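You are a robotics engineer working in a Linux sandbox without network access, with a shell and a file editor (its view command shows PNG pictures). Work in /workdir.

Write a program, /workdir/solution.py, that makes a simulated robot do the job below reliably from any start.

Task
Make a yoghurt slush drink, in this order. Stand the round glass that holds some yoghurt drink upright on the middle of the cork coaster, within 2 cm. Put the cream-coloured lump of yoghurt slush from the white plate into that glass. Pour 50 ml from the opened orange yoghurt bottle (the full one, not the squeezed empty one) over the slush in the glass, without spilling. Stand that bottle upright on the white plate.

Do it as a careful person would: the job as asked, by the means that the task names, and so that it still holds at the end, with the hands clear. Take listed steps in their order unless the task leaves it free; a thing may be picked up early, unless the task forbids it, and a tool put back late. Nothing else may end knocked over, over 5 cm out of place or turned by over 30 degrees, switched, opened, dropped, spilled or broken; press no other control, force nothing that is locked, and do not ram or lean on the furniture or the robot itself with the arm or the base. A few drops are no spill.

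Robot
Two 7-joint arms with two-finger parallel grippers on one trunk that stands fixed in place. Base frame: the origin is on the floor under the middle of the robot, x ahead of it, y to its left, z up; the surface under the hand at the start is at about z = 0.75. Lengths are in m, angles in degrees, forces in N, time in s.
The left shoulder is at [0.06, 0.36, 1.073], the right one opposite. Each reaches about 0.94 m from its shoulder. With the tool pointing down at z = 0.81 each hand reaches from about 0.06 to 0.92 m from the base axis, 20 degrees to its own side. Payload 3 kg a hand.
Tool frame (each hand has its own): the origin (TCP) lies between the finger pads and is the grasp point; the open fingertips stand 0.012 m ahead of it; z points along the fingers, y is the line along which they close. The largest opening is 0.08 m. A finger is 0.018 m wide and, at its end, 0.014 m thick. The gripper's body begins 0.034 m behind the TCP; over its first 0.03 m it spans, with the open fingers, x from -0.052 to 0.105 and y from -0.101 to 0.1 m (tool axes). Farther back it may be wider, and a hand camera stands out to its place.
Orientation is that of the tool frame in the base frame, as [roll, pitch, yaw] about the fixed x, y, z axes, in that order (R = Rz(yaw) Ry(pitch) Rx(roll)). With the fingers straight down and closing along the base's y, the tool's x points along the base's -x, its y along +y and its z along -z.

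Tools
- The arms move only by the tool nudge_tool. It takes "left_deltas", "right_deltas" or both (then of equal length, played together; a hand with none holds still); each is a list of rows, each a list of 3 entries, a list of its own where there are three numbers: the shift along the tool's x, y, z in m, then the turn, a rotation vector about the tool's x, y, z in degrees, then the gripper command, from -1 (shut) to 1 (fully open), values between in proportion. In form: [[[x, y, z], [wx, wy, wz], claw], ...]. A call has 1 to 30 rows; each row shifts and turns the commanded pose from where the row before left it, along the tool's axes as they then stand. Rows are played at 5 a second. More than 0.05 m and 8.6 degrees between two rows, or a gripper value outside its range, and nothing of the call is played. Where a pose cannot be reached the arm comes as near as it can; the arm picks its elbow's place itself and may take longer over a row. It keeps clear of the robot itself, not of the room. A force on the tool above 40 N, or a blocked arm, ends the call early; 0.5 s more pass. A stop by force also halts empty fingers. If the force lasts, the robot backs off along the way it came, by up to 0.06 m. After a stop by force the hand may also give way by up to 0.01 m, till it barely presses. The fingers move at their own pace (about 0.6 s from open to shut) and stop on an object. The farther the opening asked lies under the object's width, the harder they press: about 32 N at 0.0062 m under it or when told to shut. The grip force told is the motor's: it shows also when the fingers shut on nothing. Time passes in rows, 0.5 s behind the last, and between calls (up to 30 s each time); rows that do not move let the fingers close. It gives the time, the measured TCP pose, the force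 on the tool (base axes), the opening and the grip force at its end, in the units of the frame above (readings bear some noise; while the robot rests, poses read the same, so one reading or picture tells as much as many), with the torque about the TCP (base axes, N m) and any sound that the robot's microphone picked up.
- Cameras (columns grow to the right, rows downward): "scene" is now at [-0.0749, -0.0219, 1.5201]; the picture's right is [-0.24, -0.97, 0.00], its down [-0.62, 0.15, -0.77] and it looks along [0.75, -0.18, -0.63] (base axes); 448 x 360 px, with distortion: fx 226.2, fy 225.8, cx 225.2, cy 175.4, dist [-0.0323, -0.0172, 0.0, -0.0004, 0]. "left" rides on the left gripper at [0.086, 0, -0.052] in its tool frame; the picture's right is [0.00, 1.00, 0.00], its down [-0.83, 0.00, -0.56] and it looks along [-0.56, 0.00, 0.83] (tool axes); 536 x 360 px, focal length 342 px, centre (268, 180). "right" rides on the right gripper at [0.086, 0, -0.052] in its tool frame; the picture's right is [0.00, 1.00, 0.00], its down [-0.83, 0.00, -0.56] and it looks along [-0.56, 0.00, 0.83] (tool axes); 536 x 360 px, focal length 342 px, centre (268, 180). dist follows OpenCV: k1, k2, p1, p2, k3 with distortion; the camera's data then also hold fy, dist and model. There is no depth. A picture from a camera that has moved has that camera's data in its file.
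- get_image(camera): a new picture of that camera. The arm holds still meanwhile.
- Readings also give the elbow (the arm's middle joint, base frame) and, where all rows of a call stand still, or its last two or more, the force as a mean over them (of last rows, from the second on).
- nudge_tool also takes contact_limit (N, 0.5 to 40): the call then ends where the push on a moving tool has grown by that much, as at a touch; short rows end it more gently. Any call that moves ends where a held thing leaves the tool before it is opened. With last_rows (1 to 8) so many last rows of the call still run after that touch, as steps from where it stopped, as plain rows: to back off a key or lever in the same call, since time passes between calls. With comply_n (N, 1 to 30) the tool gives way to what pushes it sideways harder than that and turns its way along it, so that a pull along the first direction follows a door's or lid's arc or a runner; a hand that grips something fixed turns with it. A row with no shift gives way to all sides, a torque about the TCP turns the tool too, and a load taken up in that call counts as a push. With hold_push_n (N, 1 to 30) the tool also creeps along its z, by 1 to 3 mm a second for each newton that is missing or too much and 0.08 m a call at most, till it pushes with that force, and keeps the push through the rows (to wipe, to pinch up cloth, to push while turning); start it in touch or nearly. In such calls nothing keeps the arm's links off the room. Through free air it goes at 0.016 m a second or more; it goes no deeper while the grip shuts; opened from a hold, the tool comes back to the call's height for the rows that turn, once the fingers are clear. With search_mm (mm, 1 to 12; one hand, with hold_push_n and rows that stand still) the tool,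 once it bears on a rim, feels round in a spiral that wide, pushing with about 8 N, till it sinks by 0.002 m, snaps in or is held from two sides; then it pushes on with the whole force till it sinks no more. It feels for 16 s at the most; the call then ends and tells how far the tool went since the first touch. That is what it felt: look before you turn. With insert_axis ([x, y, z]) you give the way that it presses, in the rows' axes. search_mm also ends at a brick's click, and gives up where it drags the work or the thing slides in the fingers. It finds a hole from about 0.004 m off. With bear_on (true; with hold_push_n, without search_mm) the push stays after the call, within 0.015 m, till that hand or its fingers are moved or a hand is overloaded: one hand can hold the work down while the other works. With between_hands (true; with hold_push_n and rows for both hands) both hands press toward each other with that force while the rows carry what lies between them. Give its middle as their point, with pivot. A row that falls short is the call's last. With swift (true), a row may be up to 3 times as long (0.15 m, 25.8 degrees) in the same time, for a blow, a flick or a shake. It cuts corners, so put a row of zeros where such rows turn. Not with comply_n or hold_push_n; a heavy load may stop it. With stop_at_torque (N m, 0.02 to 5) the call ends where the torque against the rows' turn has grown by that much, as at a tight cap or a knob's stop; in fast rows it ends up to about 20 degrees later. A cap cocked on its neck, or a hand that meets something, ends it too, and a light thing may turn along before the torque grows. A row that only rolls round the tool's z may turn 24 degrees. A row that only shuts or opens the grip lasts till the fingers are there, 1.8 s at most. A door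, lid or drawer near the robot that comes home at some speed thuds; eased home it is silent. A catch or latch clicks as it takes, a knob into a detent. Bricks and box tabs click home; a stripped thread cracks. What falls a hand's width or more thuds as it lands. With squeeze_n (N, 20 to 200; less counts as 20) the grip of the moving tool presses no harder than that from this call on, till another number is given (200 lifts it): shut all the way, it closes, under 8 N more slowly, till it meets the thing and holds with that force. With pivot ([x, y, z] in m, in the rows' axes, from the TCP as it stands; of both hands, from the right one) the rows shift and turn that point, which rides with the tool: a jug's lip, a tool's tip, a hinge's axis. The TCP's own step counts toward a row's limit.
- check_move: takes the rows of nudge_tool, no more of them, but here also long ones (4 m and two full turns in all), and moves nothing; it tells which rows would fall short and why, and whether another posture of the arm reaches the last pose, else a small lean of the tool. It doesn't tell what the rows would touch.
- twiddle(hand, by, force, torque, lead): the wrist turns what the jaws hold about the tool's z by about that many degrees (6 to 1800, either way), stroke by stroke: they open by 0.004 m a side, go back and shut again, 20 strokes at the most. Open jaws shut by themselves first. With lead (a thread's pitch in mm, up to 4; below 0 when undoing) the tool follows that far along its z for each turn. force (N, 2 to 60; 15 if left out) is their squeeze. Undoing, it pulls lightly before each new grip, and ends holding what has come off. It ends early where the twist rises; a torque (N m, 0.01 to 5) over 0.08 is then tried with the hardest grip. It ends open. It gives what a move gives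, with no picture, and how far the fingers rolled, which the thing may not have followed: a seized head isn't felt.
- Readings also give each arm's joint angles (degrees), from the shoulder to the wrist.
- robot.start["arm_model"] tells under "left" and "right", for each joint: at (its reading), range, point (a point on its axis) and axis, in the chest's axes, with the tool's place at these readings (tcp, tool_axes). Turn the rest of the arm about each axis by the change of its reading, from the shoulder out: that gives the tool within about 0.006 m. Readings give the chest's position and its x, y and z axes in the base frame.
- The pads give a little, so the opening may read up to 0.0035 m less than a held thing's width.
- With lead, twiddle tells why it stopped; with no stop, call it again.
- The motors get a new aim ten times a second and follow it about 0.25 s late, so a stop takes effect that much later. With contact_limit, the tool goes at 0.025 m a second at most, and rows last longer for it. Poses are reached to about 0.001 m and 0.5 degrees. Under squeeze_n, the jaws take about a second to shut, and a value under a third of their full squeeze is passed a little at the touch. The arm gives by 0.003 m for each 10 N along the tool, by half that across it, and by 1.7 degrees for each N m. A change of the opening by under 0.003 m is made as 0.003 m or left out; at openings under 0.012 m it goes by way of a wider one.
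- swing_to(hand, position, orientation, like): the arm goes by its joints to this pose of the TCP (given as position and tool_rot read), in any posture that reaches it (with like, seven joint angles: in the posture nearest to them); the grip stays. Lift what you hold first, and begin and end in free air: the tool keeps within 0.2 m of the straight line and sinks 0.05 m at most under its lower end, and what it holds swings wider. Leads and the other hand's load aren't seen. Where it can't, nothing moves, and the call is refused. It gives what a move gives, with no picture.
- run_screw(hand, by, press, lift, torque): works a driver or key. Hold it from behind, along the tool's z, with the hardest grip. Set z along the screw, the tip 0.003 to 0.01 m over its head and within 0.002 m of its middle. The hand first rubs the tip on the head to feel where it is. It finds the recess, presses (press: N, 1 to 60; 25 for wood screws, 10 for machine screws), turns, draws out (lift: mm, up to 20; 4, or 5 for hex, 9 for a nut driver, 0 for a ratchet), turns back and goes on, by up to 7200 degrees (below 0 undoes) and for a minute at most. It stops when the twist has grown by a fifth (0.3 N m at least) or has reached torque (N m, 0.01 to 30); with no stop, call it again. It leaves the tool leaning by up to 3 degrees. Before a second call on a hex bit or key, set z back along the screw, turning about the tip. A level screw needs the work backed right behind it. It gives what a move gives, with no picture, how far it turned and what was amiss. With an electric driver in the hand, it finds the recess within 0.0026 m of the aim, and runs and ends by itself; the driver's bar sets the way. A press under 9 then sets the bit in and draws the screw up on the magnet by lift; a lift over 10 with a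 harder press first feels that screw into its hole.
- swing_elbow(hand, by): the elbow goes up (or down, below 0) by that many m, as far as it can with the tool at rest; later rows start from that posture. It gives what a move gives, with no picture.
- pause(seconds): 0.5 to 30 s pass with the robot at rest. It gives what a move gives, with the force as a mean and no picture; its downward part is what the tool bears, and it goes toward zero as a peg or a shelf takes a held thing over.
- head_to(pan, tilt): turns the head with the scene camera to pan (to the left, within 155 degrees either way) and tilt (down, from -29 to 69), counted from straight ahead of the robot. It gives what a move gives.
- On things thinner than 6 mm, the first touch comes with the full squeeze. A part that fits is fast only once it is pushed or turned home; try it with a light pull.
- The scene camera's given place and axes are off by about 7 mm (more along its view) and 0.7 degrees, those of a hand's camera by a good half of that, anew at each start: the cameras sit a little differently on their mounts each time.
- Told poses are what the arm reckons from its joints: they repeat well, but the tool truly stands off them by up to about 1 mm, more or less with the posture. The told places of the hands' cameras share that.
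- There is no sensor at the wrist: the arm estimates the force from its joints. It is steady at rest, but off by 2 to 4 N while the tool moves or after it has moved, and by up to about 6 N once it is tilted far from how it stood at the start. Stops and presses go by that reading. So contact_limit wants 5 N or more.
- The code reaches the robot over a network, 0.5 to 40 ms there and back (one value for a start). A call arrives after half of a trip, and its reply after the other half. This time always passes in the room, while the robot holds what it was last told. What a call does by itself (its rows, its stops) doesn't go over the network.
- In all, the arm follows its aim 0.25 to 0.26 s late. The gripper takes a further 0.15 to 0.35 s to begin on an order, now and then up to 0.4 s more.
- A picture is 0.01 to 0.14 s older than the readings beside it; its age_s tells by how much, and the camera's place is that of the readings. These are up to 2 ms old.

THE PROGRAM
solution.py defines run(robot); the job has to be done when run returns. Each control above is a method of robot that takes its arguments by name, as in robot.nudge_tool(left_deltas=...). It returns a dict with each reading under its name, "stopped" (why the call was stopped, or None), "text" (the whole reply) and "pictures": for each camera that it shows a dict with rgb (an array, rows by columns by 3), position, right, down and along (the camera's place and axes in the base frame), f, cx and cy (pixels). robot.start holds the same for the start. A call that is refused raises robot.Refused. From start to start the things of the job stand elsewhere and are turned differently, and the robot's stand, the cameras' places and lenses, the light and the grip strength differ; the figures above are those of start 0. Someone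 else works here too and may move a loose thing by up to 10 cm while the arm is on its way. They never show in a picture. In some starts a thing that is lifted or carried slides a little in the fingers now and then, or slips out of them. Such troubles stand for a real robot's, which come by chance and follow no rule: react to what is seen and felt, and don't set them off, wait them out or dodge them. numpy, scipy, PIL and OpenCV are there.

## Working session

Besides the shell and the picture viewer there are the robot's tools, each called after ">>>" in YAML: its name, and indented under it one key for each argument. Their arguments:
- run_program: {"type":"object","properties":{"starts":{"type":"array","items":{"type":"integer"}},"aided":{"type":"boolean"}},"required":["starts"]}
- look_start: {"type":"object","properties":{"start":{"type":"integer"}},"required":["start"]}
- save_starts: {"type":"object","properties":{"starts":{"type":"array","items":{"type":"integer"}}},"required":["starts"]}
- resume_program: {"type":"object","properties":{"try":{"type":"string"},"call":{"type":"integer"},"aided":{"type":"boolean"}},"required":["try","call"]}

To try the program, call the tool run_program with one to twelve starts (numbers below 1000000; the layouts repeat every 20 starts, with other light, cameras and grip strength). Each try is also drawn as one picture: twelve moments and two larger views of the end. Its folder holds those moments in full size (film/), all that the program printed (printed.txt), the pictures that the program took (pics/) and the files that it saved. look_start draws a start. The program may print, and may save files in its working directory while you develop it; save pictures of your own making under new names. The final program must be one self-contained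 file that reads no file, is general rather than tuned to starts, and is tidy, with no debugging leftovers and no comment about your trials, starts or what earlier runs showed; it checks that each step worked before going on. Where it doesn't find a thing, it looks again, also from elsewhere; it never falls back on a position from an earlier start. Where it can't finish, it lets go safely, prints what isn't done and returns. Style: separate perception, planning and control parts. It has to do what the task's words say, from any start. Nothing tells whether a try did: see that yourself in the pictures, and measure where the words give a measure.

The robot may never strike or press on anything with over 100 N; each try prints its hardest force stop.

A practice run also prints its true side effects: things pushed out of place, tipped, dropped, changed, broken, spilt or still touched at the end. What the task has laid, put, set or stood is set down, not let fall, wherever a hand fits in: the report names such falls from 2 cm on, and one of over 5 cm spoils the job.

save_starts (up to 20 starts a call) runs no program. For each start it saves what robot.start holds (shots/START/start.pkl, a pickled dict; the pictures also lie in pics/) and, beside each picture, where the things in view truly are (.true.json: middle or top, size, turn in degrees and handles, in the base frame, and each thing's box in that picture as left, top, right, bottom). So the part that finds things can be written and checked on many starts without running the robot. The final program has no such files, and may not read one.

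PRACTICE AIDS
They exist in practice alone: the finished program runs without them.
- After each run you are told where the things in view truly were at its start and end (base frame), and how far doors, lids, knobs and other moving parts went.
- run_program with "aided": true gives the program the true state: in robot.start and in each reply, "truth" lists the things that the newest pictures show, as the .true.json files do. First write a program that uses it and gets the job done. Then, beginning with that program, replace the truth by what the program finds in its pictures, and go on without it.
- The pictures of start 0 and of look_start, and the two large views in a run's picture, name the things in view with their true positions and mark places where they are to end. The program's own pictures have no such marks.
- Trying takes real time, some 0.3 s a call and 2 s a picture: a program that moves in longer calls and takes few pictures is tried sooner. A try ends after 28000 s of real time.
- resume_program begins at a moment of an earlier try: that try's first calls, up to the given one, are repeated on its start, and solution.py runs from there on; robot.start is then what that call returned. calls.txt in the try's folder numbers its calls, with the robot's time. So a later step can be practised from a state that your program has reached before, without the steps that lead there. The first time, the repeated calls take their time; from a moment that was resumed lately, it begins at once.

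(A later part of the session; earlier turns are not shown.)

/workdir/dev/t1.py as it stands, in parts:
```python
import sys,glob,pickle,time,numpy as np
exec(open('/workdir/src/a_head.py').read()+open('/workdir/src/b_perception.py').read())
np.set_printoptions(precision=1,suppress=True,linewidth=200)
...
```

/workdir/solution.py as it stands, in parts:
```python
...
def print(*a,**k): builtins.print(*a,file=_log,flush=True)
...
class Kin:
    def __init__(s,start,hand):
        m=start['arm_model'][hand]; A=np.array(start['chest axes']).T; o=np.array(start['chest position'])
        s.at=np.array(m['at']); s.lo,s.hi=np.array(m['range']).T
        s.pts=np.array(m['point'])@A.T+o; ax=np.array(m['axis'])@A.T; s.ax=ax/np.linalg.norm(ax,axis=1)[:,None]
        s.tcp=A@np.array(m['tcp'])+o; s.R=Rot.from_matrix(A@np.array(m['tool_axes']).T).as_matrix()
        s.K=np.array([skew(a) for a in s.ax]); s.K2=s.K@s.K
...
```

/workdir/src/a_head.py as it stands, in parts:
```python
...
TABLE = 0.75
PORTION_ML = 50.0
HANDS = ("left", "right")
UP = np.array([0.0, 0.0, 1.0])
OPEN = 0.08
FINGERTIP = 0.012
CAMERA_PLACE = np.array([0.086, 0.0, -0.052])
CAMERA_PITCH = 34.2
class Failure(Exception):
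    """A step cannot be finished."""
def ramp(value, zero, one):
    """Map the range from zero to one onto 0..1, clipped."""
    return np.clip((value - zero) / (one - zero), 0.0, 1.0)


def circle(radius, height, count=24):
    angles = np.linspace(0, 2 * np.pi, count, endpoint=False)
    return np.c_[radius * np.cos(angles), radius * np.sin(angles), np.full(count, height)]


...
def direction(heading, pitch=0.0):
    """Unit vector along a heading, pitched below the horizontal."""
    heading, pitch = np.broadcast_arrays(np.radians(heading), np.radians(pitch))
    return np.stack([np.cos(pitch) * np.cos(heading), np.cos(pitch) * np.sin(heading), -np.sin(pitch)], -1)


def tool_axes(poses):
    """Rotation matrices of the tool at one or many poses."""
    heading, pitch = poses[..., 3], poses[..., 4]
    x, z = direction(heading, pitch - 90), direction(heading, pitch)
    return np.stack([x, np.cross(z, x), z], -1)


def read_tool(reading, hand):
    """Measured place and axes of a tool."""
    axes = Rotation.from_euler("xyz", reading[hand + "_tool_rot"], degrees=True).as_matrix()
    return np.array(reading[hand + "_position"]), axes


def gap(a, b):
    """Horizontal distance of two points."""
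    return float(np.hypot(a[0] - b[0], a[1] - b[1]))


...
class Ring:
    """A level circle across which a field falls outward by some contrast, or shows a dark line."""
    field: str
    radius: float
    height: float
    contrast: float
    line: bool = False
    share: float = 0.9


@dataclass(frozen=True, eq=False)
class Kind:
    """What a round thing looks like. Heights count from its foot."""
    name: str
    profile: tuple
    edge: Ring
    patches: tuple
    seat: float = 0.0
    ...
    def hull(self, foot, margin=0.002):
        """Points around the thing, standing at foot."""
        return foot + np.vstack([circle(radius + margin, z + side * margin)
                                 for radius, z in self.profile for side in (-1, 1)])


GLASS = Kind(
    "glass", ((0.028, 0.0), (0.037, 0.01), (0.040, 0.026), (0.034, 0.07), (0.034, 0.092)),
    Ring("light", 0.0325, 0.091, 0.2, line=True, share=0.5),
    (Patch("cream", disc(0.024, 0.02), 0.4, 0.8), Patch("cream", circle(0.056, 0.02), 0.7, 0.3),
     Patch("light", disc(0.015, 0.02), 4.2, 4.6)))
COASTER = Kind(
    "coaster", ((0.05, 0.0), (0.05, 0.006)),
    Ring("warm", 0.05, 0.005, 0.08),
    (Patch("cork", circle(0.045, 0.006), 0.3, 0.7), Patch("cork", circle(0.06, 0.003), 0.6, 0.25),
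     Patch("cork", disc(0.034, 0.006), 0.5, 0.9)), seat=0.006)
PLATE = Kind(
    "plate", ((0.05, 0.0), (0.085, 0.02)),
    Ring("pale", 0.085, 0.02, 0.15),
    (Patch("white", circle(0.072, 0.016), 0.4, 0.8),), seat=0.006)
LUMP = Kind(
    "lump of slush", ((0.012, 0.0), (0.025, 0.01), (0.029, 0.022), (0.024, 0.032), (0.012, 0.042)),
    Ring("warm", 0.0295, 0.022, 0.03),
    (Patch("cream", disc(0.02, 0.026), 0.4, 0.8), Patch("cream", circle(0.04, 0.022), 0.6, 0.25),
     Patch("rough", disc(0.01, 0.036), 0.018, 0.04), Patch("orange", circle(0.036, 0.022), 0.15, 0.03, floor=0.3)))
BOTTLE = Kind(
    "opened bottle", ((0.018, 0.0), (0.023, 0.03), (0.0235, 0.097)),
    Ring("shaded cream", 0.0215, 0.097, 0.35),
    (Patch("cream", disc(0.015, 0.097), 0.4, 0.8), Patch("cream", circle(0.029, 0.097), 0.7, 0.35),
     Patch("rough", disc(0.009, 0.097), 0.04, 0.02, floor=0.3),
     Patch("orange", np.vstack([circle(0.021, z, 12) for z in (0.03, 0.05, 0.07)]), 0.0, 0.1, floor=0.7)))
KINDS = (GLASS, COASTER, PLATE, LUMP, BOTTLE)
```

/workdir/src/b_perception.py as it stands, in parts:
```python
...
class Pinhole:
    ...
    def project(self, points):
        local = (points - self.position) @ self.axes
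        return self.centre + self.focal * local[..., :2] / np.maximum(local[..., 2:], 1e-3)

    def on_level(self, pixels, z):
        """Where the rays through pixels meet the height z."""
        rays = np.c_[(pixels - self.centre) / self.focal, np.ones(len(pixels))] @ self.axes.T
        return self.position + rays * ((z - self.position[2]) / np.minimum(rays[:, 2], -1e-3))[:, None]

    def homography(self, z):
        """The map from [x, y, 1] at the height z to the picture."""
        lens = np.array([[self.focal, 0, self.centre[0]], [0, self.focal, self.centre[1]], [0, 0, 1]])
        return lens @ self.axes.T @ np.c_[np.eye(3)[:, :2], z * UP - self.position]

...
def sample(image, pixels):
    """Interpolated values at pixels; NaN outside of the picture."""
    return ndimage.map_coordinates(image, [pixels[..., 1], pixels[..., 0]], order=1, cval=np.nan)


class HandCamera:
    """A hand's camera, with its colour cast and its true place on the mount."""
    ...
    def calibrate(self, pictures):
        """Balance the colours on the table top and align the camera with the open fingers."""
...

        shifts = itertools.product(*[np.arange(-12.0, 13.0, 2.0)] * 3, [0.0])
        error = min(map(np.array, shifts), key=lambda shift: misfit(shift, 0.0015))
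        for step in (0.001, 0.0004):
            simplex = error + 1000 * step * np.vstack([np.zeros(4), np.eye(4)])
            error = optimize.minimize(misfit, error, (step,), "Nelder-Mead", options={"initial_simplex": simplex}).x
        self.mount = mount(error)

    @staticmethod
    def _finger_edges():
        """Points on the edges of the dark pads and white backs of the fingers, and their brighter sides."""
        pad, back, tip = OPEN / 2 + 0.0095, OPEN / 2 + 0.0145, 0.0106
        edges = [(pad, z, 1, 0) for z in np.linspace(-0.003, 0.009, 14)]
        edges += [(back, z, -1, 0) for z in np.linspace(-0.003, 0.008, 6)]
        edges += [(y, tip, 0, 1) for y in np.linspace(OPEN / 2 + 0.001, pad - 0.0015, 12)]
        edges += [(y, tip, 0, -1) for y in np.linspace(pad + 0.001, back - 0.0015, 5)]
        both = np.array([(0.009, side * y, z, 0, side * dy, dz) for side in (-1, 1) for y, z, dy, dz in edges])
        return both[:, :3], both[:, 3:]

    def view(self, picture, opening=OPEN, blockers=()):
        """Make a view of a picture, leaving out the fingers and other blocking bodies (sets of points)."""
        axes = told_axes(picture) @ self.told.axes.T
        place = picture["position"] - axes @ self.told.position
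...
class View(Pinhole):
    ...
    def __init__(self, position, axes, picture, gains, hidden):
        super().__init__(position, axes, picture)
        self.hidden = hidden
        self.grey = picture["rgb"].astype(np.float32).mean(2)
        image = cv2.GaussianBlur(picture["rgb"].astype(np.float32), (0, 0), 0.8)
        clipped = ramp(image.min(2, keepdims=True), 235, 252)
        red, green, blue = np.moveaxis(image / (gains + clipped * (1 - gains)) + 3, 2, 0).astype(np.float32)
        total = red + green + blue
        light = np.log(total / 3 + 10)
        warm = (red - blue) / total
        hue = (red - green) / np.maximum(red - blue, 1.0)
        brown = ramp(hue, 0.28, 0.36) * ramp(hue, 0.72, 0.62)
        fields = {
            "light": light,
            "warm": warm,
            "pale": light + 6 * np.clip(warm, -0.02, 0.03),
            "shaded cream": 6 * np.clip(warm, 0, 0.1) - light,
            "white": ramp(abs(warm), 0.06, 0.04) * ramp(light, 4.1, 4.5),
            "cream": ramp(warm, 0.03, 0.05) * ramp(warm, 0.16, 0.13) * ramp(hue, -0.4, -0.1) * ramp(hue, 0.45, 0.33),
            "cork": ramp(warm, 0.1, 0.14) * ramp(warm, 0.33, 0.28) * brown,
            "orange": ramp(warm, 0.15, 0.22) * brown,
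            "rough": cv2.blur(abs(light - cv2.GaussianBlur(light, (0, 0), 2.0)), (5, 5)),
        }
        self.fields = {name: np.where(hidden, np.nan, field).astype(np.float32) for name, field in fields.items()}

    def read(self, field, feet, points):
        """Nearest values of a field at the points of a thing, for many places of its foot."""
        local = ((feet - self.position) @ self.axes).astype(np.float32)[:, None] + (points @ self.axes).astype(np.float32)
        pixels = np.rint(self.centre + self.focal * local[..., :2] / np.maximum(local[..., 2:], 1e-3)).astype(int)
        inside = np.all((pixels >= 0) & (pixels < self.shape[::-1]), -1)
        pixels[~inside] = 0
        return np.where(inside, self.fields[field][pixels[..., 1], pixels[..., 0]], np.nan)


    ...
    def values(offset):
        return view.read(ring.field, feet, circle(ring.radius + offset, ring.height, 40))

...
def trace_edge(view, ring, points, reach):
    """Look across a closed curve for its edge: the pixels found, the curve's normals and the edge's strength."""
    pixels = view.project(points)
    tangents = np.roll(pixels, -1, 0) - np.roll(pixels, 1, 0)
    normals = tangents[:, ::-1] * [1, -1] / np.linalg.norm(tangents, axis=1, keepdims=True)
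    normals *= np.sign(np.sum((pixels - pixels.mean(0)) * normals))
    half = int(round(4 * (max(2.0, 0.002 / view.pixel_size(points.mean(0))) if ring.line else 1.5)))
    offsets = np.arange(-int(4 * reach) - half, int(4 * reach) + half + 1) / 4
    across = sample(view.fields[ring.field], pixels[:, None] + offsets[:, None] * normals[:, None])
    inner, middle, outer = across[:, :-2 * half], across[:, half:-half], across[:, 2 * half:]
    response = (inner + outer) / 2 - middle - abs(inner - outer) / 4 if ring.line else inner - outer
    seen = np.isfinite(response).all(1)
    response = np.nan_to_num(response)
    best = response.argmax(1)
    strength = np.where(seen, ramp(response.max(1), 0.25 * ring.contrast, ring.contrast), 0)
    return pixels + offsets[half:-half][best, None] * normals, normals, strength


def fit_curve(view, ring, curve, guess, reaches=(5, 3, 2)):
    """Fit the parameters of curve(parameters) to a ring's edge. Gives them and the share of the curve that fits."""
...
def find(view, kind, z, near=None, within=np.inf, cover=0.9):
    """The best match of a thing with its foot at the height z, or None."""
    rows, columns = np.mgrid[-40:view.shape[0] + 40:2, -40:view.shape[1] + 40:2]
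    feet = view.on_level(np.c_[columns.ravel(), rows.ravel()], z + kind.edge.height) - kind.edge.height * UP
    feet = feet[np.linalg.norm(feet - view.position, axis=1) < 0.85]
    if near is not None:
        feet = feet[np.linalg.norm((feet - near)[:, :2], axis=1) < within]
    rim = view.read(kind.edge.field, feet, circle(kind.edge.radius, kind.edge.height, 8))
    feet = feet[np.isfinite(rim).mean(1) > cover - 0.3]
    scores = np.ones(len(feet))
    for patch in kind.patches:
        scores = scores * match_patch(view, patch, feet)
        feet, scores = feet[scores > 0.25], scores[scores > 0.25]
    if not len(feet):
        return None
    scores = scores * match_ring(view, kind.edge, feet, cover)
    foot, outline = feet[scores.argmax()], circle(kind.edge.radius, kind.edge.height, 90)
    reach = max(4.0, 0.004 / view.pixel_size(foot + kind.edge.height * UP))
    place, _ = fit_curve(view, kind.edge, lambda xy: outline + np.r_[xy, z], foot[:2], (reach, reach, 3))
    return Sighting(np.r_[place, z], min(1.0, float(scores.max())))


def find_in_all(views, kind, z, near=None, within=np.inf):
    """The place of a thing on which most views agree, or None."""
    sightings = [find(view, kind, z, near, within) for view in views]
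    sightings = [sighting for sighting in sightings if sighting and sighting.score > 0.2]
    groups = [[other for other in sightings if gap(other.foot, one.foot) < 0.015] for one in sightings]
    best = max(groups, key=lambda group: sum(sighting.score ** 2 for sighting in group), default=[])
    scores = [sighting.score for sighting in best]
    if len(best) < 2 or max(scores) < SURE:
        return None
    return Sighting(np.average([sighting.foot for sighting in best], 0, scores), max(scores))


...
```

```bash
cd /workdir; python - <<'E'
s=open('src/a_head.py').read()
s=s.replace('''    line: bool = False
    share: float = 0.9
''','''    line: bool = False
    share: float = 0.9
    bulge: float = 0.0

    def outline(self, foot, eye):
        """The curve as seen from eye: a bulging ring is the outline of a flattened ball."""
        centre = foot + self.height * UP
        normal = (eye - centre) * [self.bulge, self.bulge, self.radius]
        turn = Rotation.from_rotvec(np.cross(UP, normal) / np.linalg.norm(normal))
        return centre + turn.apply(circle(1.0, 0.0, 90)) * [self.radius, self.radius, self.bulge]
''')
s=s.replace('Ring("warm", 0.0295, 0.022, 0.03)','Ring("warm", 0.0295, 0.021, 0.03, bulge=0.017)')
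s=s.replace('Ring("light", 0.0325, 0.091, 0.2','Ring("light", 0.032, 0.091, 0.2')
s=s.replace('''KINDS = (GLASS, COASTER, PLATE, LUMP, BOTTLE)
''','''KINDS = (GLASS, COASTER, PLATE, LUMP, BOTTLE)

GLASS_BORE = ((0.025, 0.005), (0.035, 0.012), (0.038, 0.024), (0.037, 0.034), (0.0355, 0.046), (0.031, 0.08))
BOTTLE_BORE = ((0.016, 0.002), (0.0215, 0.03), (0.0202, 0.05), (0.0227, 0.07), (0.0227, 0.09), (0.0215, 0.097))
BOTTLE_FULL_ML = 115.0


def bore_at(bore, z):
    """Inner radius of a vessel at the heights z."""
    radii, heights = np.array(bore).T
    return np.interp(z, heights, radii)


@dataclass(frozen=True, eq=False)
class Grip:
    """How a thing is held: the height of the grip, its width and force, and the tool's pitches, best first."""
    kind: Kind
    height: float
    width: float
    force: float
    pitches: tuple


GRIPS = {grip.kind: grip for grip in (
    Grip(GLASS, 0.078, 0.070, 28, (95, 103, 110, 85, 75)),
    Grip(LUMP, 0.026, 0.0575, 20, (90, 98)),
    Grip(BOTTLE, 0.078, 0.043, 20, (38, 30, 46)))}
''')
open('src/a_head.py','w').write(s)
s=open('src/b_perception.py').read()
s=s.replace('''        red, green, blue = np.moveaxis(image / (gains + clipped * (1 - gains)) + 3, 2, 0).astype(np.float32)
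        total = red + green + blue
        light = np.log(total / 3 + 10)
        warm = (red - blue) / total
        hue = (red - green) / np.maximum(red - blue, 1.0)
        brown = ramp(hue, 0.28, 0.36) * ramp(hue, 0.72, 0.62)
''','''        image = (image / (gains + clipped * (1 - gains)) + 3).astype(np.float32)
        light = np.log(image.mean(2) + 10)
        warm, hue = self._tint(image)
        broad_warm, broad_hue = self._tint(cv2.GaussianBlur(image, (0, 0), 1.5))
        brown = ramp(broad_hue, 0.24, 0.33) * ramp(broad_hue, 0.72, 0.62)
''')
s=s.replace('''            "cork": ramp(warm, 0.1, 0.14) * ramp(warm, 0.33, 0.28) * brown,''','''            "cork": ramp(broad_warm, 0.1, 0.14) * ramp(broad_warm, 0.33, 0.28) * brown,''')
s=s.replace('''    def read(self, field, feet, points):''','''    @staticmethod
    def _tint(image):
        """How far each pixel leans from blue to red, and whether toward yellow (0) or red (1)."""
        red, green, blue = np.moveaxis(image, 2, 0)
        return (red - blue) / image.sum(2), (red - green) / np.maximum(red - blue, 1.0)

    def read(self, field, feet, points):''')
s=s.replace("tangents = np.roll(pixels, -1, 0) - np.roll(pixels, 1, 0)","tangents = np.gradient(pixels, axis=0)").replace("Look across a closed curve","Look across a round curve")
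s=s.replace('''    foot, outline = feet[scores.argmax()], circle(kind.edge.radius, kind.edge.height, 90)
''','''    foot = feet[scores.argmax()]
    outline = kind.edge.outline(foot, view.position) - foot
''')
i=s.index('def find_in_all')
s=s[:i]+'''def agree(sightings):
    """The place on which the sightings of several views agree best, or None."""
    sightings = [sighting for sighting in sightings if sighting and sighting.score > 0.3]
    groups = [[other for other in sightings if gap(other.foot, one.foot) < 0.015] for one in sightings]
    groups = [group for group in groups if len(group) > 1 and max(sighting.score for sighting in group) > 0.5]
    if not groups:
        return None
    best = max(groups, key=lambda group: sum(sighting.score ** 4 for sighting in group))
    return np.average([sighting.foot for sighting in best], 0, [sighting.score for sighting in best])


def stereo_points(view, others):
    """Points on the edges and marks of whatever stands on the table, by a sweep over heights."""
    def detail(one):
        light = np.log(one.grey + 15)
        return np.where(one.hidden, 0, cv2.GaussianBlur(light, (0, 0), 0.8) - cv2.GaussianBlur(light, (0, 0), 2.5))

    def local(image):
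        return cv2.blur(image, (7, 7))

    own, details = detail(view), [detail(other) for other in others]
    energy = local(own * own)
    grain = 4 * np.percentile(energy[~view.hidden], 30)
    best, heights = np.zeros_like(own), np.zeros_like(own)
    drop = view.position[2] - TABLE
    baseline = max(np.linalg.norm(other.position - view.position) for other in others)
    for z in view.position[2] - 1 / np.arange(1 / (drop + 0.03), 1 / (drop - 0.33), 0.7 / (view.focal * baseline)):
        score = np.ones_like(own)
        for other, image in zip(others, details):
            warp = other.homography(z) @ np.linalg.inv(view.homography(z))
            moved = cv2.warpPerspective(image, warp, own.shape[::-1], flags=cv2.INTER_LINEAR | cv2.WARP_INVERSE_MAP)
            score = np.minimum(score, 2 * local(own * moved) / (energy + local(moved * moved) + grain))
        heights[score > best] = z
        best = np.maximum(best, score)
    rows, columns = np.nonzero((best > 0.72) & (own * own > 0.5 * energy))
    points = view.on_level(np.c_[columns, rows], heights[rows, columns])
    return points[cKDTree(points).query_ball_point(points, 0.008, return_length=True) >= 14]


def held_mouth(view, expected):
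    """Where the mouth of the held bottle is, or None."""
    outline = circle(BOTTLE.edge.radius, 0.0, 120)
    mouth, share = fit_curve(view, BOTTLE.edge, lambda centre: outline + centre, expected, (16, 10, 5, 3))
    return mouth if share > 0.15 else None


def drink_level(view, foot):
    """The height of the drink in the glass, from its edge on the far wall, or None."""
    edge = Ring("warm", 0.0, 0.0, 0.04)
    away = foot - view.position
    headings = np.degrees(np.arctan2(away[1], away[0])) + np.linspace(-50, 50, 60)

    def arc(level, widen=0.0):
        return foot + level * UP + (bore_at(GLASS_BORE, level) + widen) * direction(headings)

    def contrast(level):
        inner, outer = (sample(view.fields["cream"], view.project(arc(level, widen))) for widen in (-0.002, 0.002))
        return np.nansum(inner - outer)

    guess = max(np.arange(0.016, 0.07, 0.001), key=contrast)
    level, share = fit_curve(view, edge, lambda level: arc(level[0]), np.array([guess]), (4, 3))
    return float(level[0]) if share > 0.4 else None


'''
open('src/b_perception.py','w').write(s)
E
cat > src/c_planning.py <<'E'
# ======================================================================================
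# Planning
# ======================================================================================

class World:
    """Where the things of the job stand, and how far any point is from all the rest."""

    CORNER = np.array([-0.1, -0.9, TABLE])
    CELL = np.array([0.005, 0.005, 0.01])
    CELLS = (260, 370, 56)
    TRUNK_RADIUS = 0.16

    def __init__(self, feet, points):
        self.feet = feet
        self.back = np.percentile(points[:, 0], 99.5)
        points = points[points[:, 2] > TABLE + 0.014]
        for kind, foot in feet.items():
            beside = np.linalg.norm((points - foot)[:, :2], axis=1) > kind.radius + 0.012
            points = points[beside | (points[:, 2] > foot[2] + kind.height + 0.03)]
        cells = np.rint((points - self.CORNER) / self.CELL).astype(int)
        cells = cells[np.all((cells >= 0) & (cells < self.CELLS), 1)]
        tops = np.full(self.CELLS[:2], -1)
        np.maximum.at(tops, (cells[:, 0], cells[:, 1]), cells[:, 2])
        free = np.arange(self.CELLS[2]) > tops[..., None]
        self.distance = ndimage.distance_transform_edt(free, self.CELL).astype(np.float32)

    def seat(self, place):
        """The height at which a thing stands at this place."""
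        return TABLE + max(kind.seat * (gap(self.feet[kind], place) < kind.radius) for kind in (COASTER, PLATE))

    def seat_on(self, kind):
        return self.feet[kind] + kind.seat * UP

    def clearance(self, centres, radii, ignore=()):
        """The least gap between each set of balls and the things around."""
        cells = np.moveaxis((centres - self.CORNER) / self.CELL, -1, 0)
        gaps = ndimage.map_coordinates(self.distance, cells, order=1, mode="nearest")
        gaps = np.minimum(gaps, np.linalg.norm(centres[..., :2], axis=-1) - self.TRUNK_RADIUS)
        gaps = np.minimum(gaps, self.back - centres[..., 0])
        for kind in GRIPS:
            if kind in self.feet and kind not in ignore:
                offsets = centres - self.feet[kind]
                beside = np.maximum(np.linalg.norm(offsets[..., :2], axis=-1) - kind.radius, 0)
                gaps = np.minimum(gaps, np.hypot(beside, np.maximum(offsets[..., 2] - kind.height, 0)))
        return (gaps - radii).min(-1)


class Kinematics:
    """An arm's joints and links, for many postures at once."""

    def __init__(self, start, hand):
        model = start["arm_model"][hand]
        chest, origin = np.array(start["chest axes"]), np.array(start["chest position"])
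        self.zero = np.array(model["at"])
        self.low, self.high = np.array(model["range"]).T
        self.points = np.array(model["point"]) @ chest + origin
        axes = np.array(model["axis"]) @ chest
        self.axes = axes / np.linalg.norm(axes, axis=1, keepdims=True)
        self.tcp = np.array(model["tcp"]) @ chest + origin
        self.tool = Rotation.from_matrix((np.array(model["tool_axes"]) @ chest).T).as_matrix()

    def forward(self, joints):
        """The tool's place and axes, and each joint's point and axis."""
        turn, shift = np.eye(3)[None], np.zeros((len(joints), 3))
        points, axes = [], []
        for point, axis, angles in zip(self.points, self.axes, np.radians(joints - self.zero).T):
            points.append(turn @ point + shift)
            turn = turn @ Rotation.from_rotvec(angles[:, None] * axis).as_matrix()
            axes.append(turn @ axis)
            shift = points[-1] - turn @ point
        return turn @ self.tcp + shift, turn @ self.tool, np.stack(points, 1), np.stack(axes, 1)

    def follow(self, joints, poses):
        """Go on to nearby poses with little motion of the joints. Gives joints, misses and joint points."""
        goal, middle, half = tool_axes(poses), (self.low + self.high) / 2, (self.high - self.low) / 2
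        for rounds_left in range(3, -1, -1):
            place, tool, points, axes = self.forward(joints)
            miss = np.c_[poses[:, :3] - place, 0.15 * np.cross(tool, goal, axis=1).sum(2)]
            if not rounds_left:
                return joints, np.linalg.norm(miss, axis=1), points
            jacobian = np.concatenate([np.cross(axes, place[:, None] - points), 0.3 * axes], 2)
            shy = -0.1 * (rounds_left == 3) * ((joints - middle) / half) ** 7
            needed = (miss - np.einsum("nj,njk->nk", shy, jacobian))[..., None]
            step = jacobian @ np.linalg.solve(jacobian.transpose(0, 2, 1) @ jacobian + 2e-4 * np.eye(6), needed)
            joints = np.clip(joints + np.degrees(np.clip(shy + step[..., 0], -0.5, 0.5)), self.low, self.high)

    def margin(self, joints):
        return np.minimum(joints - self.low, self.high - joints).min(-1)


def hand_balls(opening):
    """Balls [x, y, z, radius] in the tool's frame that cover the hand."""
    fingers = [(0, side * (opening / 2 + y), z, radius) for side in (-1, 1)
               for y, z, radius in ((0.007, 0.003, 0.011), (0.012, -0.012, 0.013), (0.015, -0.026, 0.013))]
    palm = [(0, y, z, radius) for y in np.linspace(-0.078, 0.078, 6) for z, radius in ((-0.056, 0.026), (-0.08, 0.033))]
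    camera = [(0.092, 0, -0.067, 0.027), (0.06, 0, -0.08, 0.025), (-0.04, 0, -0.067, 0.028)]
    wrist = [(0, 0, -0.12, 0.055), (0, 0.06, -0.13, 0.035), (0, -0.06, -0.13, 0.035), (0, 0, -0.165, 0.06),
             (0, 0, -0.21, 0.06)]
    return np.array(fingers + palm + camera + wrist)


def between(paths, reach=0.04, turn=12.0):
    """Paths [path, pose, 5] with more poses filled in, so that no step is longer than given."""
    parts = [paths[:, :1]]
    for first, last in zip(np.moveaxis(paths[:, :-1], 1, 0), np.moveaxis(paths[:, 1:], 1, 0)):
        step = last - first
        count = int(np.ceil(max(np.linalg.norm(step[:, :3], axis=1).max() / reach, abs(step[:, 3:]).max() / turn)))
        parts.append(first[:, None] + step[:, None] * np.linspace(0, 1, count + 1)[1:, None])
    return np.concatenate(parts, 1)


def raised(pose, by):
    return pose + np.r_[by * UP, 0, 0]


def look_pose(point, heading, pitch, distance=0.24):
    """A pose from which the hand's camera sees a point steeply from above."""
    pose = np.r_[0, 0, 0, heading, pitch]
    sight = direction(heading, min(pitch + CAMERA_PITCH - 6, 120))
    pose[:3] = point - distance * sight - tool_axes(pose) @ CAMERA_PLACE
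    return pose


def grasp_poses(grip, foot, heading, pitch):
    """Where to look at a thing from, where the fingers are just over it, and where they grasp it."""
    grasp = np.r_[foot + grip.height * UP, heading, pitch]
    slope = max(pitch, 65)
    rise = grip.kind.height - grip.height + FINGERTIP + 0.02
    over = grasp - np.r_[direction(heading, slope) * rise / np.sin(np.radians(slope)), 0, 0]
    return look_pose(foot + grip.kind.height * UP, heading, min(pitch, 100)), over, grasp


def pick_leg(grip, foot, heading, pitch):
    look, over, grasp = grasp_poses(grip, foot, heading, pitch)
    return np.array([look, over, grasp, raised(grasp, 0.04)])


def stand_leg(grip, foot, heading, pitch):
    look, over, down = grasp_poses(grip, foot, heading, pitch)
    return np.array([raised(down, 0.06), raised(down, 0.03), down, over, look])


def drop_in_leg(glass, heading, pitch):
    """Bring the fingertips down to the rim of the glass, and leave again."""
    rim = glass + GLASS.height * UP
    low, look = np.r_[rim + (FINGERTIP + 0.003) * UP, heading, pitch], look_pose(rim, heading, pitch)
    return np.array([look, raised(low, 0.05), low, raised(low, 0.03), look])


def pour_pose(glass, mouth, heading, pitch, tilt):
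    """The pose that holds the bottle tilted, its lip inside the rim and its wall just clear of it.

    The mouth is given in the tool's frame; at the tilt 0 the bottle hangs upright beside the glass.
    """
    inset, angle = 0.018, np.radians(max(tilt, 1))
    height = min(0.075, (inset * np.cos(angle) + 0.006) / np.sin(angle))
    back = GLASS.profile[-1][0] - np.interp(tilt, [0, 18], [-0.03, inset])
    lip = glass + (GLASS.height + height) * UP - back * direction(heading)
    pose = np.r_[0, 0, 0, heading, pitch + tilt]
    pose[:3] = lip - BOTTLE.radius * direction(heading, tilt) - tool_axes(pose) @ mouth
    return pose


def pour_leg(glass, mouth, heading, pitch):
    poses = [pour_pose(glass, mouth, heading, pitch, tilt) for tilt in (0, 18, 40, MAX_TILT, 40, 18, 0)]
    return np.array([raised(poses[0], 0.05)] + poses)


def nominal_mouth(pitch):
    """Where the mouth of a freshly grasped bottle is in the tool's frame."""
    return (BOTTLE.height - GRIPS[BOTTLE].height) * UP @ tool_axes(np.r_[0, 0, 0, 0, pitch])


MAX_TILT = 88.0


def bottle_keeps(tilt):
    """Millilitres that stay in the bottle at a tilt."""
    z, step = np.linspace(BOTTLE_BORE[0][1], BOTTLE.height, 200, retstep=True)
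    radius = bore_at(BOTTLE_BORE, z)
    shore = np.clip((BOTTLE_BORE[-1][0] - (BOTTLE.height - z) / np.tan(np.radians(max(tilt, 1)))) / radius, -1, 1)
    return 1e6 * step * np.sum(radius ** 2 * (np.arccos(shore) - shore * np.sqrt(1 - shore ** 2)))


def tilt_that_keeps(millilitres):
    tilts = np.arange(MAX_TILT, 0, -1)
    return float(np.interp(millilitres, [bottle_keeps(tilt) for tilt in tilts], tilts))


def glass_holds(low, high):
    """Millilitres between two levels in the glass."""
    return 1e6 * (high - low) * np.pi * np.mean(bore_at(GLASS_BORE, np.linspace(low, high, 20)) ** 2)


@dataclass(frozen=True)
class Stage:
    """A stretch of work: leg(heading, pitch) gives its poses. With a load the tool keeps its pitch."""
    leg: object
    target: Kind = None
    load: Grip = None
    pitches: tuple = ()


@dataclass(frozen=True)
class Plan:
    """The way to the first stage, that stage's heading and pitch, and the path through all stages."""
    cost: float
    hand: str
    route: np.ndarray
    heading: float
    pitch: float
    path: np.ndarray


class Planner:
    """Chooses headings, pitches and heights that keep the arm within its range and clear of things."""

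    HEADINGS = np.arange(-180.0, 180.0, 15.0)
    HEIGHTS = (0.0, 0.13, 0.17, 0.22, 0.28, 0.36, 0.45)
    ROOM = 0.03
    BEAM = 90

    def __init__(self, start, world):
        self.world = world
        self.arms = {hand: Kinematics(start, hand) for hand in HANDS}

    def plans(self, hand, pose, joints, stages):
        """All good ways for a hand through the stages, best first."""
        paths, joints, costs = pose[None, None], joints[None], np.zeros(1)
        for stage in stages:
            parents, legs, leg_costs = self._options(stage, paths[:, -1])
            if not len(parents):
                return []
            routes, route_costs = self._routes(stage, paths[parents, -1], legs[:, 0])
            joints, arm_costs = self._track(hand, stage, joints[parents], np.hstack([routes, legs]))
            costs = costs[parents] + leg_costs + route_costs + arm_costs
            kept = [index for index in np.argsort(costs)[:self.BEAM] if np.isfinite(costs[index])]
            paths, joints, costs = np.hstack([paths[parents], routes[:, 1:], legs[:, 1:]])[kept], joints[kept], costs[kept]
            if not kept:
                return []
            if stage is stages[0]:
                first_end = paths.shape[1] - legs.shape[1] // 2 - 1
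        return [Plan(cost, hand, path[1:4], path[3, 3], path[first_end, 4], path) for cost, path in zip(costs, paths)]

    def _crowding(self, clearance):
        return np.where(clearance > 0.002, 3 * ramp(clearance, self.ROOM, 0) ** 2, np.inf)

    def _clearance(self, stage, paths, ignore=()):
        """The least gap between the hand with its load and the things around, along each path."""
        poses = between(paths, 0.03, 15)
        balls = hand_balls(OPEN)
        centres = poses[..., None, :3] + balls[:, :3] @ np.swapaxes(tool_axes(poses), -1, -2)
        clearance = self.world.clearance(centres, balls[:, 3], ignore)
        if stage.load:
            kind = stage.load.kind
            axis = direction(poses[..., 3], poses[..., 4] - poses[:, :1, 4] - 90)
            heights = np.linspace(0.7 * kind.radius, kind.height - 0.7 * kind.radius, 3) - stage.load.height
            centres = poses[..., None, :3] + heights[:, None] * axis[..., None, :]
            clearance = np.minimum(clearance, self.world.clearance(centres, kind.radius, tuple(ignore) + (kind,)))
        return clearance.min(1)

    def _options(self, stage, ends):
        """The clear legs of a stage, paired with the paths that they can follow and turned either way round."""
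        pitches = np.unique(ends[:, 4]) if stage.load else stage.pitches
        choices = np.array(list(itertools.product(self.HEADINGS, pitches)))
        legs = np.array([stage.leg(heading, pitch) for heading, pitch in choices])
        costs = self._crowding(self._clearance(stage, legs, (stage.target,)))
        if not stage.load:
            costs += abs(choices[:, 1] - pitches[0]) / 60
        laps = 360 * (np.round(ends[:, 3] / 360)[:, None, None] + np.array([-1, 0, 1]))
        usable = (abs(choices[:, 0, None] + laps - ends[:, 3, None, None]) < 280) & np.isfinite(costs)[:, None]
        if stage.load:
            usable &= (choices[:, 1] == ends[:, 4, None])[..., None]
        parents, chosen, lap = np.nonzero(usable)
        legs = legs[chosen]
        legs[..., 3] += laps[parents, 0, lap, None]
        return parents, legs, costs[chosen]

    def _routes(self, stage, starts, goals):
        """Up, across and down between poses, no higher than needed."""
        best, costs = np.zeros((len(starts), 4, 5)), np.full(len(starts), np.inf)
        ignore = (stage.load.kind,) if stage.load else ()
        for height in self.HEIGHTS:
            todo = np.flatnonzero(costs > height)
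            if not len(todo):
                break
            routes = np.stack([starts, starts, goals, goals], 1)[todo]
            routes[:, 1:3, 2] = np.maximum(routes[:, 1:3, 2], TABLE + height)
            at_start = self._clearance(stage, routes[:, :1], ignore)
            allowance = np.maximum(0.008 - at_start, 0)
            new_costs = self._crowding(self._clearance(stage, routes, ignore) + allowance) + height
            better = new_costs <= costs[todo]
            best[todo[better]], costs[todo[better]] = routes[better], new_costs[better]
        return best, costs

    def _track(self, hand, stage, joints, paths):
        """Follow paths with the arm's model. Gives the joints at their ends and what they cost."""
        arm = self.arms[hand]
        misses, margins, clearances, travel = [], [], [], 0.0
        for poses in np.moveaxis(between(paths, 0.06, 15), 1, 0)[1:]:
            previous = joints
            joints, miss, points = arm.follow(joints, poses)
            forearm = points[:, 5, None] + np.linspace(0, 1, 6)[:, None] * (points[:, 3] - points[:, 5])[:, None]
            clearances.append(np.minimum(self.world.clearance(forearm, 0.075, (stage.load and stage.load.kind,)),
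                                         forearm[..., 2].min(1) - TABLE - 0.075))
            misses.append(miss)
            margins.append(arm.margin(joints))
            travel = travel + abs(joints - previous).sum(1)
        costs = 2 * ramp(np.min(margins, 0), 25, 0) ** 2 + self._crowding(np.min(clearances, 0)) + travel / 1500
        return joints, np.where(np.max(misses, 0) < 0.003, costs, np.inf)


E
cat > src/d_control.py <<'E'
# ======================================================================================
# Control
# ======================================================================================

class Setback(Exception):
    """Something went otherwise than planned, and the step has to be taken up again."""


@dataclass(frozen=True)
class Pace:
    """Top speed, acceleration and turning speed of a move."""
    speed: float
    acceleration: float
    turning: float


BRISK = Pace(0.22, 0.7, 40.0)
GENTLE = Pace(0.14, 0.25, 30.0)
ROW_TIME = 0.2
MAX_ROWS = 30


class Body:
    """The robot's calls and its newest readings."""

    def __init__(self, robot):
        self.robot, self.reading = robot, robot.start

    def nudge(self, hand, rows, **options):
        self.reading = self.robot.nudge_tool(**{hand + "_deltas": rows}, **options)
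        return self.reading["stopped"]

    def pause(self, seconds):
        self.reading = self.robot.pause(seconds=seconds)

    def picture(self, hand):
        return self.robot.get_image(camera=hand)["pictures"][hand]

    def would_reach(self, hand, rows):
        reply = self.robot.check_move(**{hand + "_deltas": rows})
        return not any("would fall short" in key for key in reply)


class Arm:
    """Moves one hand along poses and works its fingers."""

    def __init__(self, body, hand):
        self.body, self.hand = body, hand
        self.claw = 1.0
        place, axes = self.tool()
        heading = np.degrees(np.arctan2(axes[0, 1], -axes[1, 1]))
        pitch = np.degrees(np.arctan2(-axes[2, 2], axes[:, 2] @ direction(heading)))
        self.pose = np.r_[place, heading, pitch]

    def tool(self):
        return read_tool(self.body.reading, self.hand)

    @property
    def joints(self):
        return np.array(self.body.reading[self.hand + "_joint angles"])

    @property
    def opening(self):
        return self.body.reading[self.hand + "_grip_width"]

    def rows(self, poses):
        """Rows that lead from the measured pose through these poses."""
        place, axes = self.tool()
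        rows = []
        for pose, goal in zip(poses, tool_axes(poses)):
            turn = Rotation.from_matrix(axes.T @ goal).as_rotvec(degrees=True)
            rows.append([(axes.T @ (pose[:3] - place)).tolist(), turn.tolist(), self.claw])
            place, axes = pose[:3], goal
        return rows

    def can_follow(self, path):
        """Ask the robot whether the arm reaches along a path, as far as one question goes."""
        poses = between(path[None], 0.5, 60)[0]
        steps = abs(np.diff(poses, axis=0))
        fits = (np.cumsum(np.linalg.norm(steps[:, :3], axis=1)) < 3.9) & (np.cumsum(steps[:, 3:].sum(1)) < 700)
        return self.body.would_reach(self.hand, self.rows(poses[1:][fits][:MAX_ROWS]))

    def sweep(self, poses, pace):
        """Move through poses in one smooth go, or in several if it takes long."""
        path = np.vstack([self.pose, poses])
        steps = np.diff(path, axis=0)
        lengths = np.linalg.norm(steps[:, :3], axis=1)
        times = np.r_[0, np.cumsum(np.maximum(lengths / pace.speed, np.hypot(*steps[:, 3:].T) / pace.turning))]
        parts = int(np.pi / 2 * times[-1] / (MAX_ROWS * ROW_TIME)) + 1
        duration = max(np.pi / 2 * times[-1] / parts, np.pi * np.sqrt(lengths.sum() / parts / (2 * pace.acceleration)))
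        eased = (1 - np.cos(np.linspace(0, np.pi, int(duration / ROW_TIME) + 2)[1:])) / 2
        for part in range(parts):
            self._play(np.array([np.interp((part + eased) * times[-1] / parts, times, values) for values in path.T]).T)

    def go(self, poses, pace):
        """Move to each pose in turn, coming to rest at each."""
        for pose in np.atleast_2d(poses):
            if abs(pose - self.pose).max() > 2e-4:
                self.sweep([pose], pace)

    def feel_toward(self, pose, step=0.002, force=6.0):
        """Creep straight to a pose. Tells whether something was touched on the way."""
        count = min(MAX_ROWS, int(np.linalg.norm((pose - self.pose)[:3]) / step) + 1)
        return self._play(np.linspace(self.pose, pose, count + 1)[1:], contact_limit=force)

    def _play(self, poses, **options):
        stopped = self.body.nudge(self.hand, self.rows(poses), **options)
        place, axes = self.tool()
        turns = Rotation.from_matrix(axes.T @ tool_axes(poses)).magnitude()
        misses = np.linalg.norm(poses[:, :3] - place, axis=1) + 0.2 * turns
        if not stopped and misses[-1] < 0.015:
            self.pose = poses[-1]
            return False
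        self.pose = np.r_[place, poses[misses.argmin(), 3:]]
        if stopped and "contact_limit" in options:
            return True
        raise Setback(f"the {self.hand} arm did not get through a move ({stopped or 'it fell short'})")

    def _set_fingers(self, claw, **options):
        self.claw = claw
        self.body.nudge(self.hand, [[[0, 0, 0], [0, 0, 0], claw]] * 3, **options)
        for _ in range(6):
            before = self.opening
            self.body.pause(0.5)
            if abs(self.opening - before) < 0.0005:
                break

    def close(self, force):
        self._set_fingers(-1.0, squeeze_n=force)

    def open(self):
        self._set_fingers(1.0)


E
cat > src/e_job.py <<'E'
# ======================================================================================
# The job
# ======================================================================================

SURVEY_HEIGHT = TABLE + 0.45
SURVEY_STATIONS = {
    "left": ((0.42, 0.48, 72), (0.66, 0.46, 82), (0.66, 0.20, 82)),
    "right": ((0.42, -0.12, 72), (0.66, -0.16, 82))}
PARKING = {"left": np.array([0.36, 0.56, SURVEY_HEIGHT]), "right": np.array([0.36, -0.56, SURVEY_HEIGHT])}


class Job:
    """Takes the steps of the job in their order, checks each, and takes it up again after a setback."""

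    def __init__(self, robot):
        self.start = robot.start
        self.body = Body(robot)
        self.arms = {hand: Arm(self.body, hand) for hand in HANDS}
        self.cameras = {hand: HandCamera(robot.start, hand) for hand in HANDS}
        self.world = self.planner = None
        self.arm = None
        self.load = None
        self.taken_from = None
        self.mouth = None
        self.lump_in = False
        self.first_level = None
        self.poured = 0.0
        self.deepest_tilt = None
        self.pouring_over = False

    # ---- the order of the work

    def work(self):
        self.survey()
        for _ in range(24):
            step = self.next_step()
            if not step:
                return
            try:
                step()
            except Setback as setback:
                print(f"Trying again: {setback}.")
                self.check_load()
        raise Failure("there were too many setbacks")

    def next_step(self):
        held = self.load and self.load.kind
        if held is GLASS:
            return lambda: self.stand_on(COASTER)
        if held is LUMP:
            return self.put_lump_in
        if held is BOTTLE:
            return (lambda: self.stand_on(PLATE)) if self.pouring_over else self.pour
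        if not self.stands_on(GLASS, COASTER, 0.01):
            return lambda: self.pick(GLASS, [self.standing(GLASS, COASTER)])
        if not self.lump_in:
            return lambda: self.pick(LUMP, [self.dropping_in()])
        if not (self.pouring_over and self.stands_on(BOTTLE, PLATE, 0.03)):
            pouring = [] if self.pouring_over else [self.pouring()]
            return lambda: self.pick(BOTTLE, pouring + [self.standing(BOTTLE, PLATE)])
        return None

    def stands_on(self, kind, base, within):
        return bool(self.world) and kind in self.world.feet and gap(self.world.feet[kind], self.world.feet[base]) < within

    def left_undone(self):
        steps = {
            "stand the glass on the coaster": self.stands_on(GLASS, COASTER, 0.02),
            "put the slush into the glass": self.lump_in,
            f"pour {PORTION_ML:.0f} ml ({self.poured:.0f} ml were measured)": abs(self.poured - PORTION_ML) < 7,
            "stand the bottle on the plate": self.stands_on(BOTTLE, PLATE, 0.04)}
        return [step for step, done in steps.items() if not done]

    # ---- looking

    def survey(self):
        """Look over the table with both hands' cameras: find the things of the job and map all others."""
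        for arm in self.arms.values():
            arm.go([np.r_[arm.pose[:2], SURVEY_HEIGHT, arm.pose[3:]], np.r_[PARKING[arm.hand], arm.pose[3:]]], BRISK)
        views, points = [], []
        for shift in (0.0, 0.05):
            for hand in HANDS:
                for first, middle, last in self.survey_with(self.arms[hand], shift):
                    views += [first, middle, last]
                    points.append(stereo_points(middle, [first, last]))
            feet = {kind: agree([find(view, kind, TABLE) for view in views]) for kind in KINDS if kind is not LUMP}
            if feet[PLATE] is not None:
                feet[LUMP] = agree([find(view, LUMP, TABLE + PLATE.seat, feet[PLATE], PLATE.radius) for view in views])
            missing = [kind.name for kind in KINDS if feet.get(kind) is None]
            if not missing:
                self.world = World(feet, np.vstack(points))
                self.planner = Planner(self.start, self.world)
                return
        raise Failure("the " + " and the ".join(missing) + " could not be found")

    def survey_with(self, arm, shift):
        """Three views, close together, from each of a hand's stations."""
        home, pictures = arm.pose, []
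        for x, y, pitch in SURVEY_STATIONS[arm.hand]:
            for dx, dy in ((0, 0), (0, -0.06), (-0.06, -0.06)):
                arm.go(np.r_[x + dx - shift, y + dy - 2 * shift, SURVEY_HEIGHT, home[3], pitch], BRISK)
                pictures.append(self.body.picture(arm.hand))
        arm.go(home, BRISK)
        camera = self.cameras[arm.hand]
        camera.calibrate(pictures)
        views = [camera.view(picture) for picture in pictures]
        return list(zip(views[::3], views[1::3], views[2::3]))

    def view(self, blockers=()):
        return self.cameras[self.arm.hand].view(self.body.picture(self.arm.hand), self.arm.opening, blockers)

    def blockers(self, kind):
        """What may hide a part of this thing: the load, and the things that stand on it."""
        feet = {other: foot for other, foot in self.world.feet.items() if kind.seat and other in GRIPS}
        if self.load:
            feet[self.load.kind] = self.arm.tool()[0] - (self.load.height + 0.003) * UP
        return [other.hull(foot) for other, foot in feet.items()]

    def spot(self, kind, within, view=None):
        """Look for a thing around the place where it was last seen."""
        view, last = view or self.view(self.blockers(kind)), self.world.feet[kind]
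        cover = 0.4 if kind.seat else 0.65
        sighting = find(view, kind, last[2], last, within, cover)
        if sighting and not kind.seat and abs(self.world.seat(sighting.foot) - last[2]) > 0.001:
            sighting = find(view, kind, self.world.seat(sighting.foot), sighting.foot, 0.02, cover)
        return sighting

    def confirm(self, kind):
        """Take a thing's exact place from a new picture; search for it if it isn't where it was."""
        sighting = self.spot(kind, 0.015)
        if not (sighting and sighting.score > 0.4):
            self.search(kind)
            raise Setback(f"the {kind.name} was not seen where it was expected")
        self.world.feet[kind] = sighting.foot

    def recheck(self, kind, retreat):
        """Make sure from close by that a thing is still in its place; else back off."""
        sighting = self.spot(kind, 0.012)
        if not (sighting and sighting.score > 0.25):
            self.go(retreat)
            raise Setback(f"the {kind.name} was not seen in its place from close by")

    def search(self, kind):
        """Look for a thing from several places around the one where it was last seen."""
        sightings = []
        for dx, dy in ((0, 0), (0, 1), (0, -1), (-1, 0), (1, 0), (-1, 2), (-1, -2), (1, 2), (1, -2), (-2, 0), (2, 0)):
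            point = self.world.feet[kind] + [0.09 * dx, 0.09 * dy, kind.height]
            stage = Stage(lambda heading, pitch: look_pose(point, heading, pitch, 0.34)[None], None, self.load,
                          (self.arm.pose[4], 80))
            plan = self.best_plan([stage], [self.arm.hand])
            if plan:
                self.go(plan.route)
                sightings.append(self.spot(kind, 0.3))
                foot = agree(sightings)
                if foot is not None:
                    self.world.feet[kind] = foot
                    return
        raise Failure(f"the {kind.name} could not be found again")

    # ---- getting there

    def standing(self, kind, base):
        grip, foot = GRIPS[kind], self.world.seat_on(base)
        return Stage(lambda heading, pitch: stand_leg(grip, foot, heading, pitch), kind, grip)

    def dropping_in(self):
        return Stage(lambda heading, pitch: drop_in_leg(self.world.feet[GLASS], heading, pitch), GLASS, GRIPS[LUMP])

    def pouring(self):
        def leg(heading, pitch):
            return pour_leg(self.world.feet[GLASS], nominal_mouth(pitch), heading, pitch)
        return Stage(leg, GLASS, GRIPS[BOTTLE])

    def best_plan(self, stages, hands):
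        """The best plan that the robot says it can follow, or None."""
        plans = [plan for hand in hands
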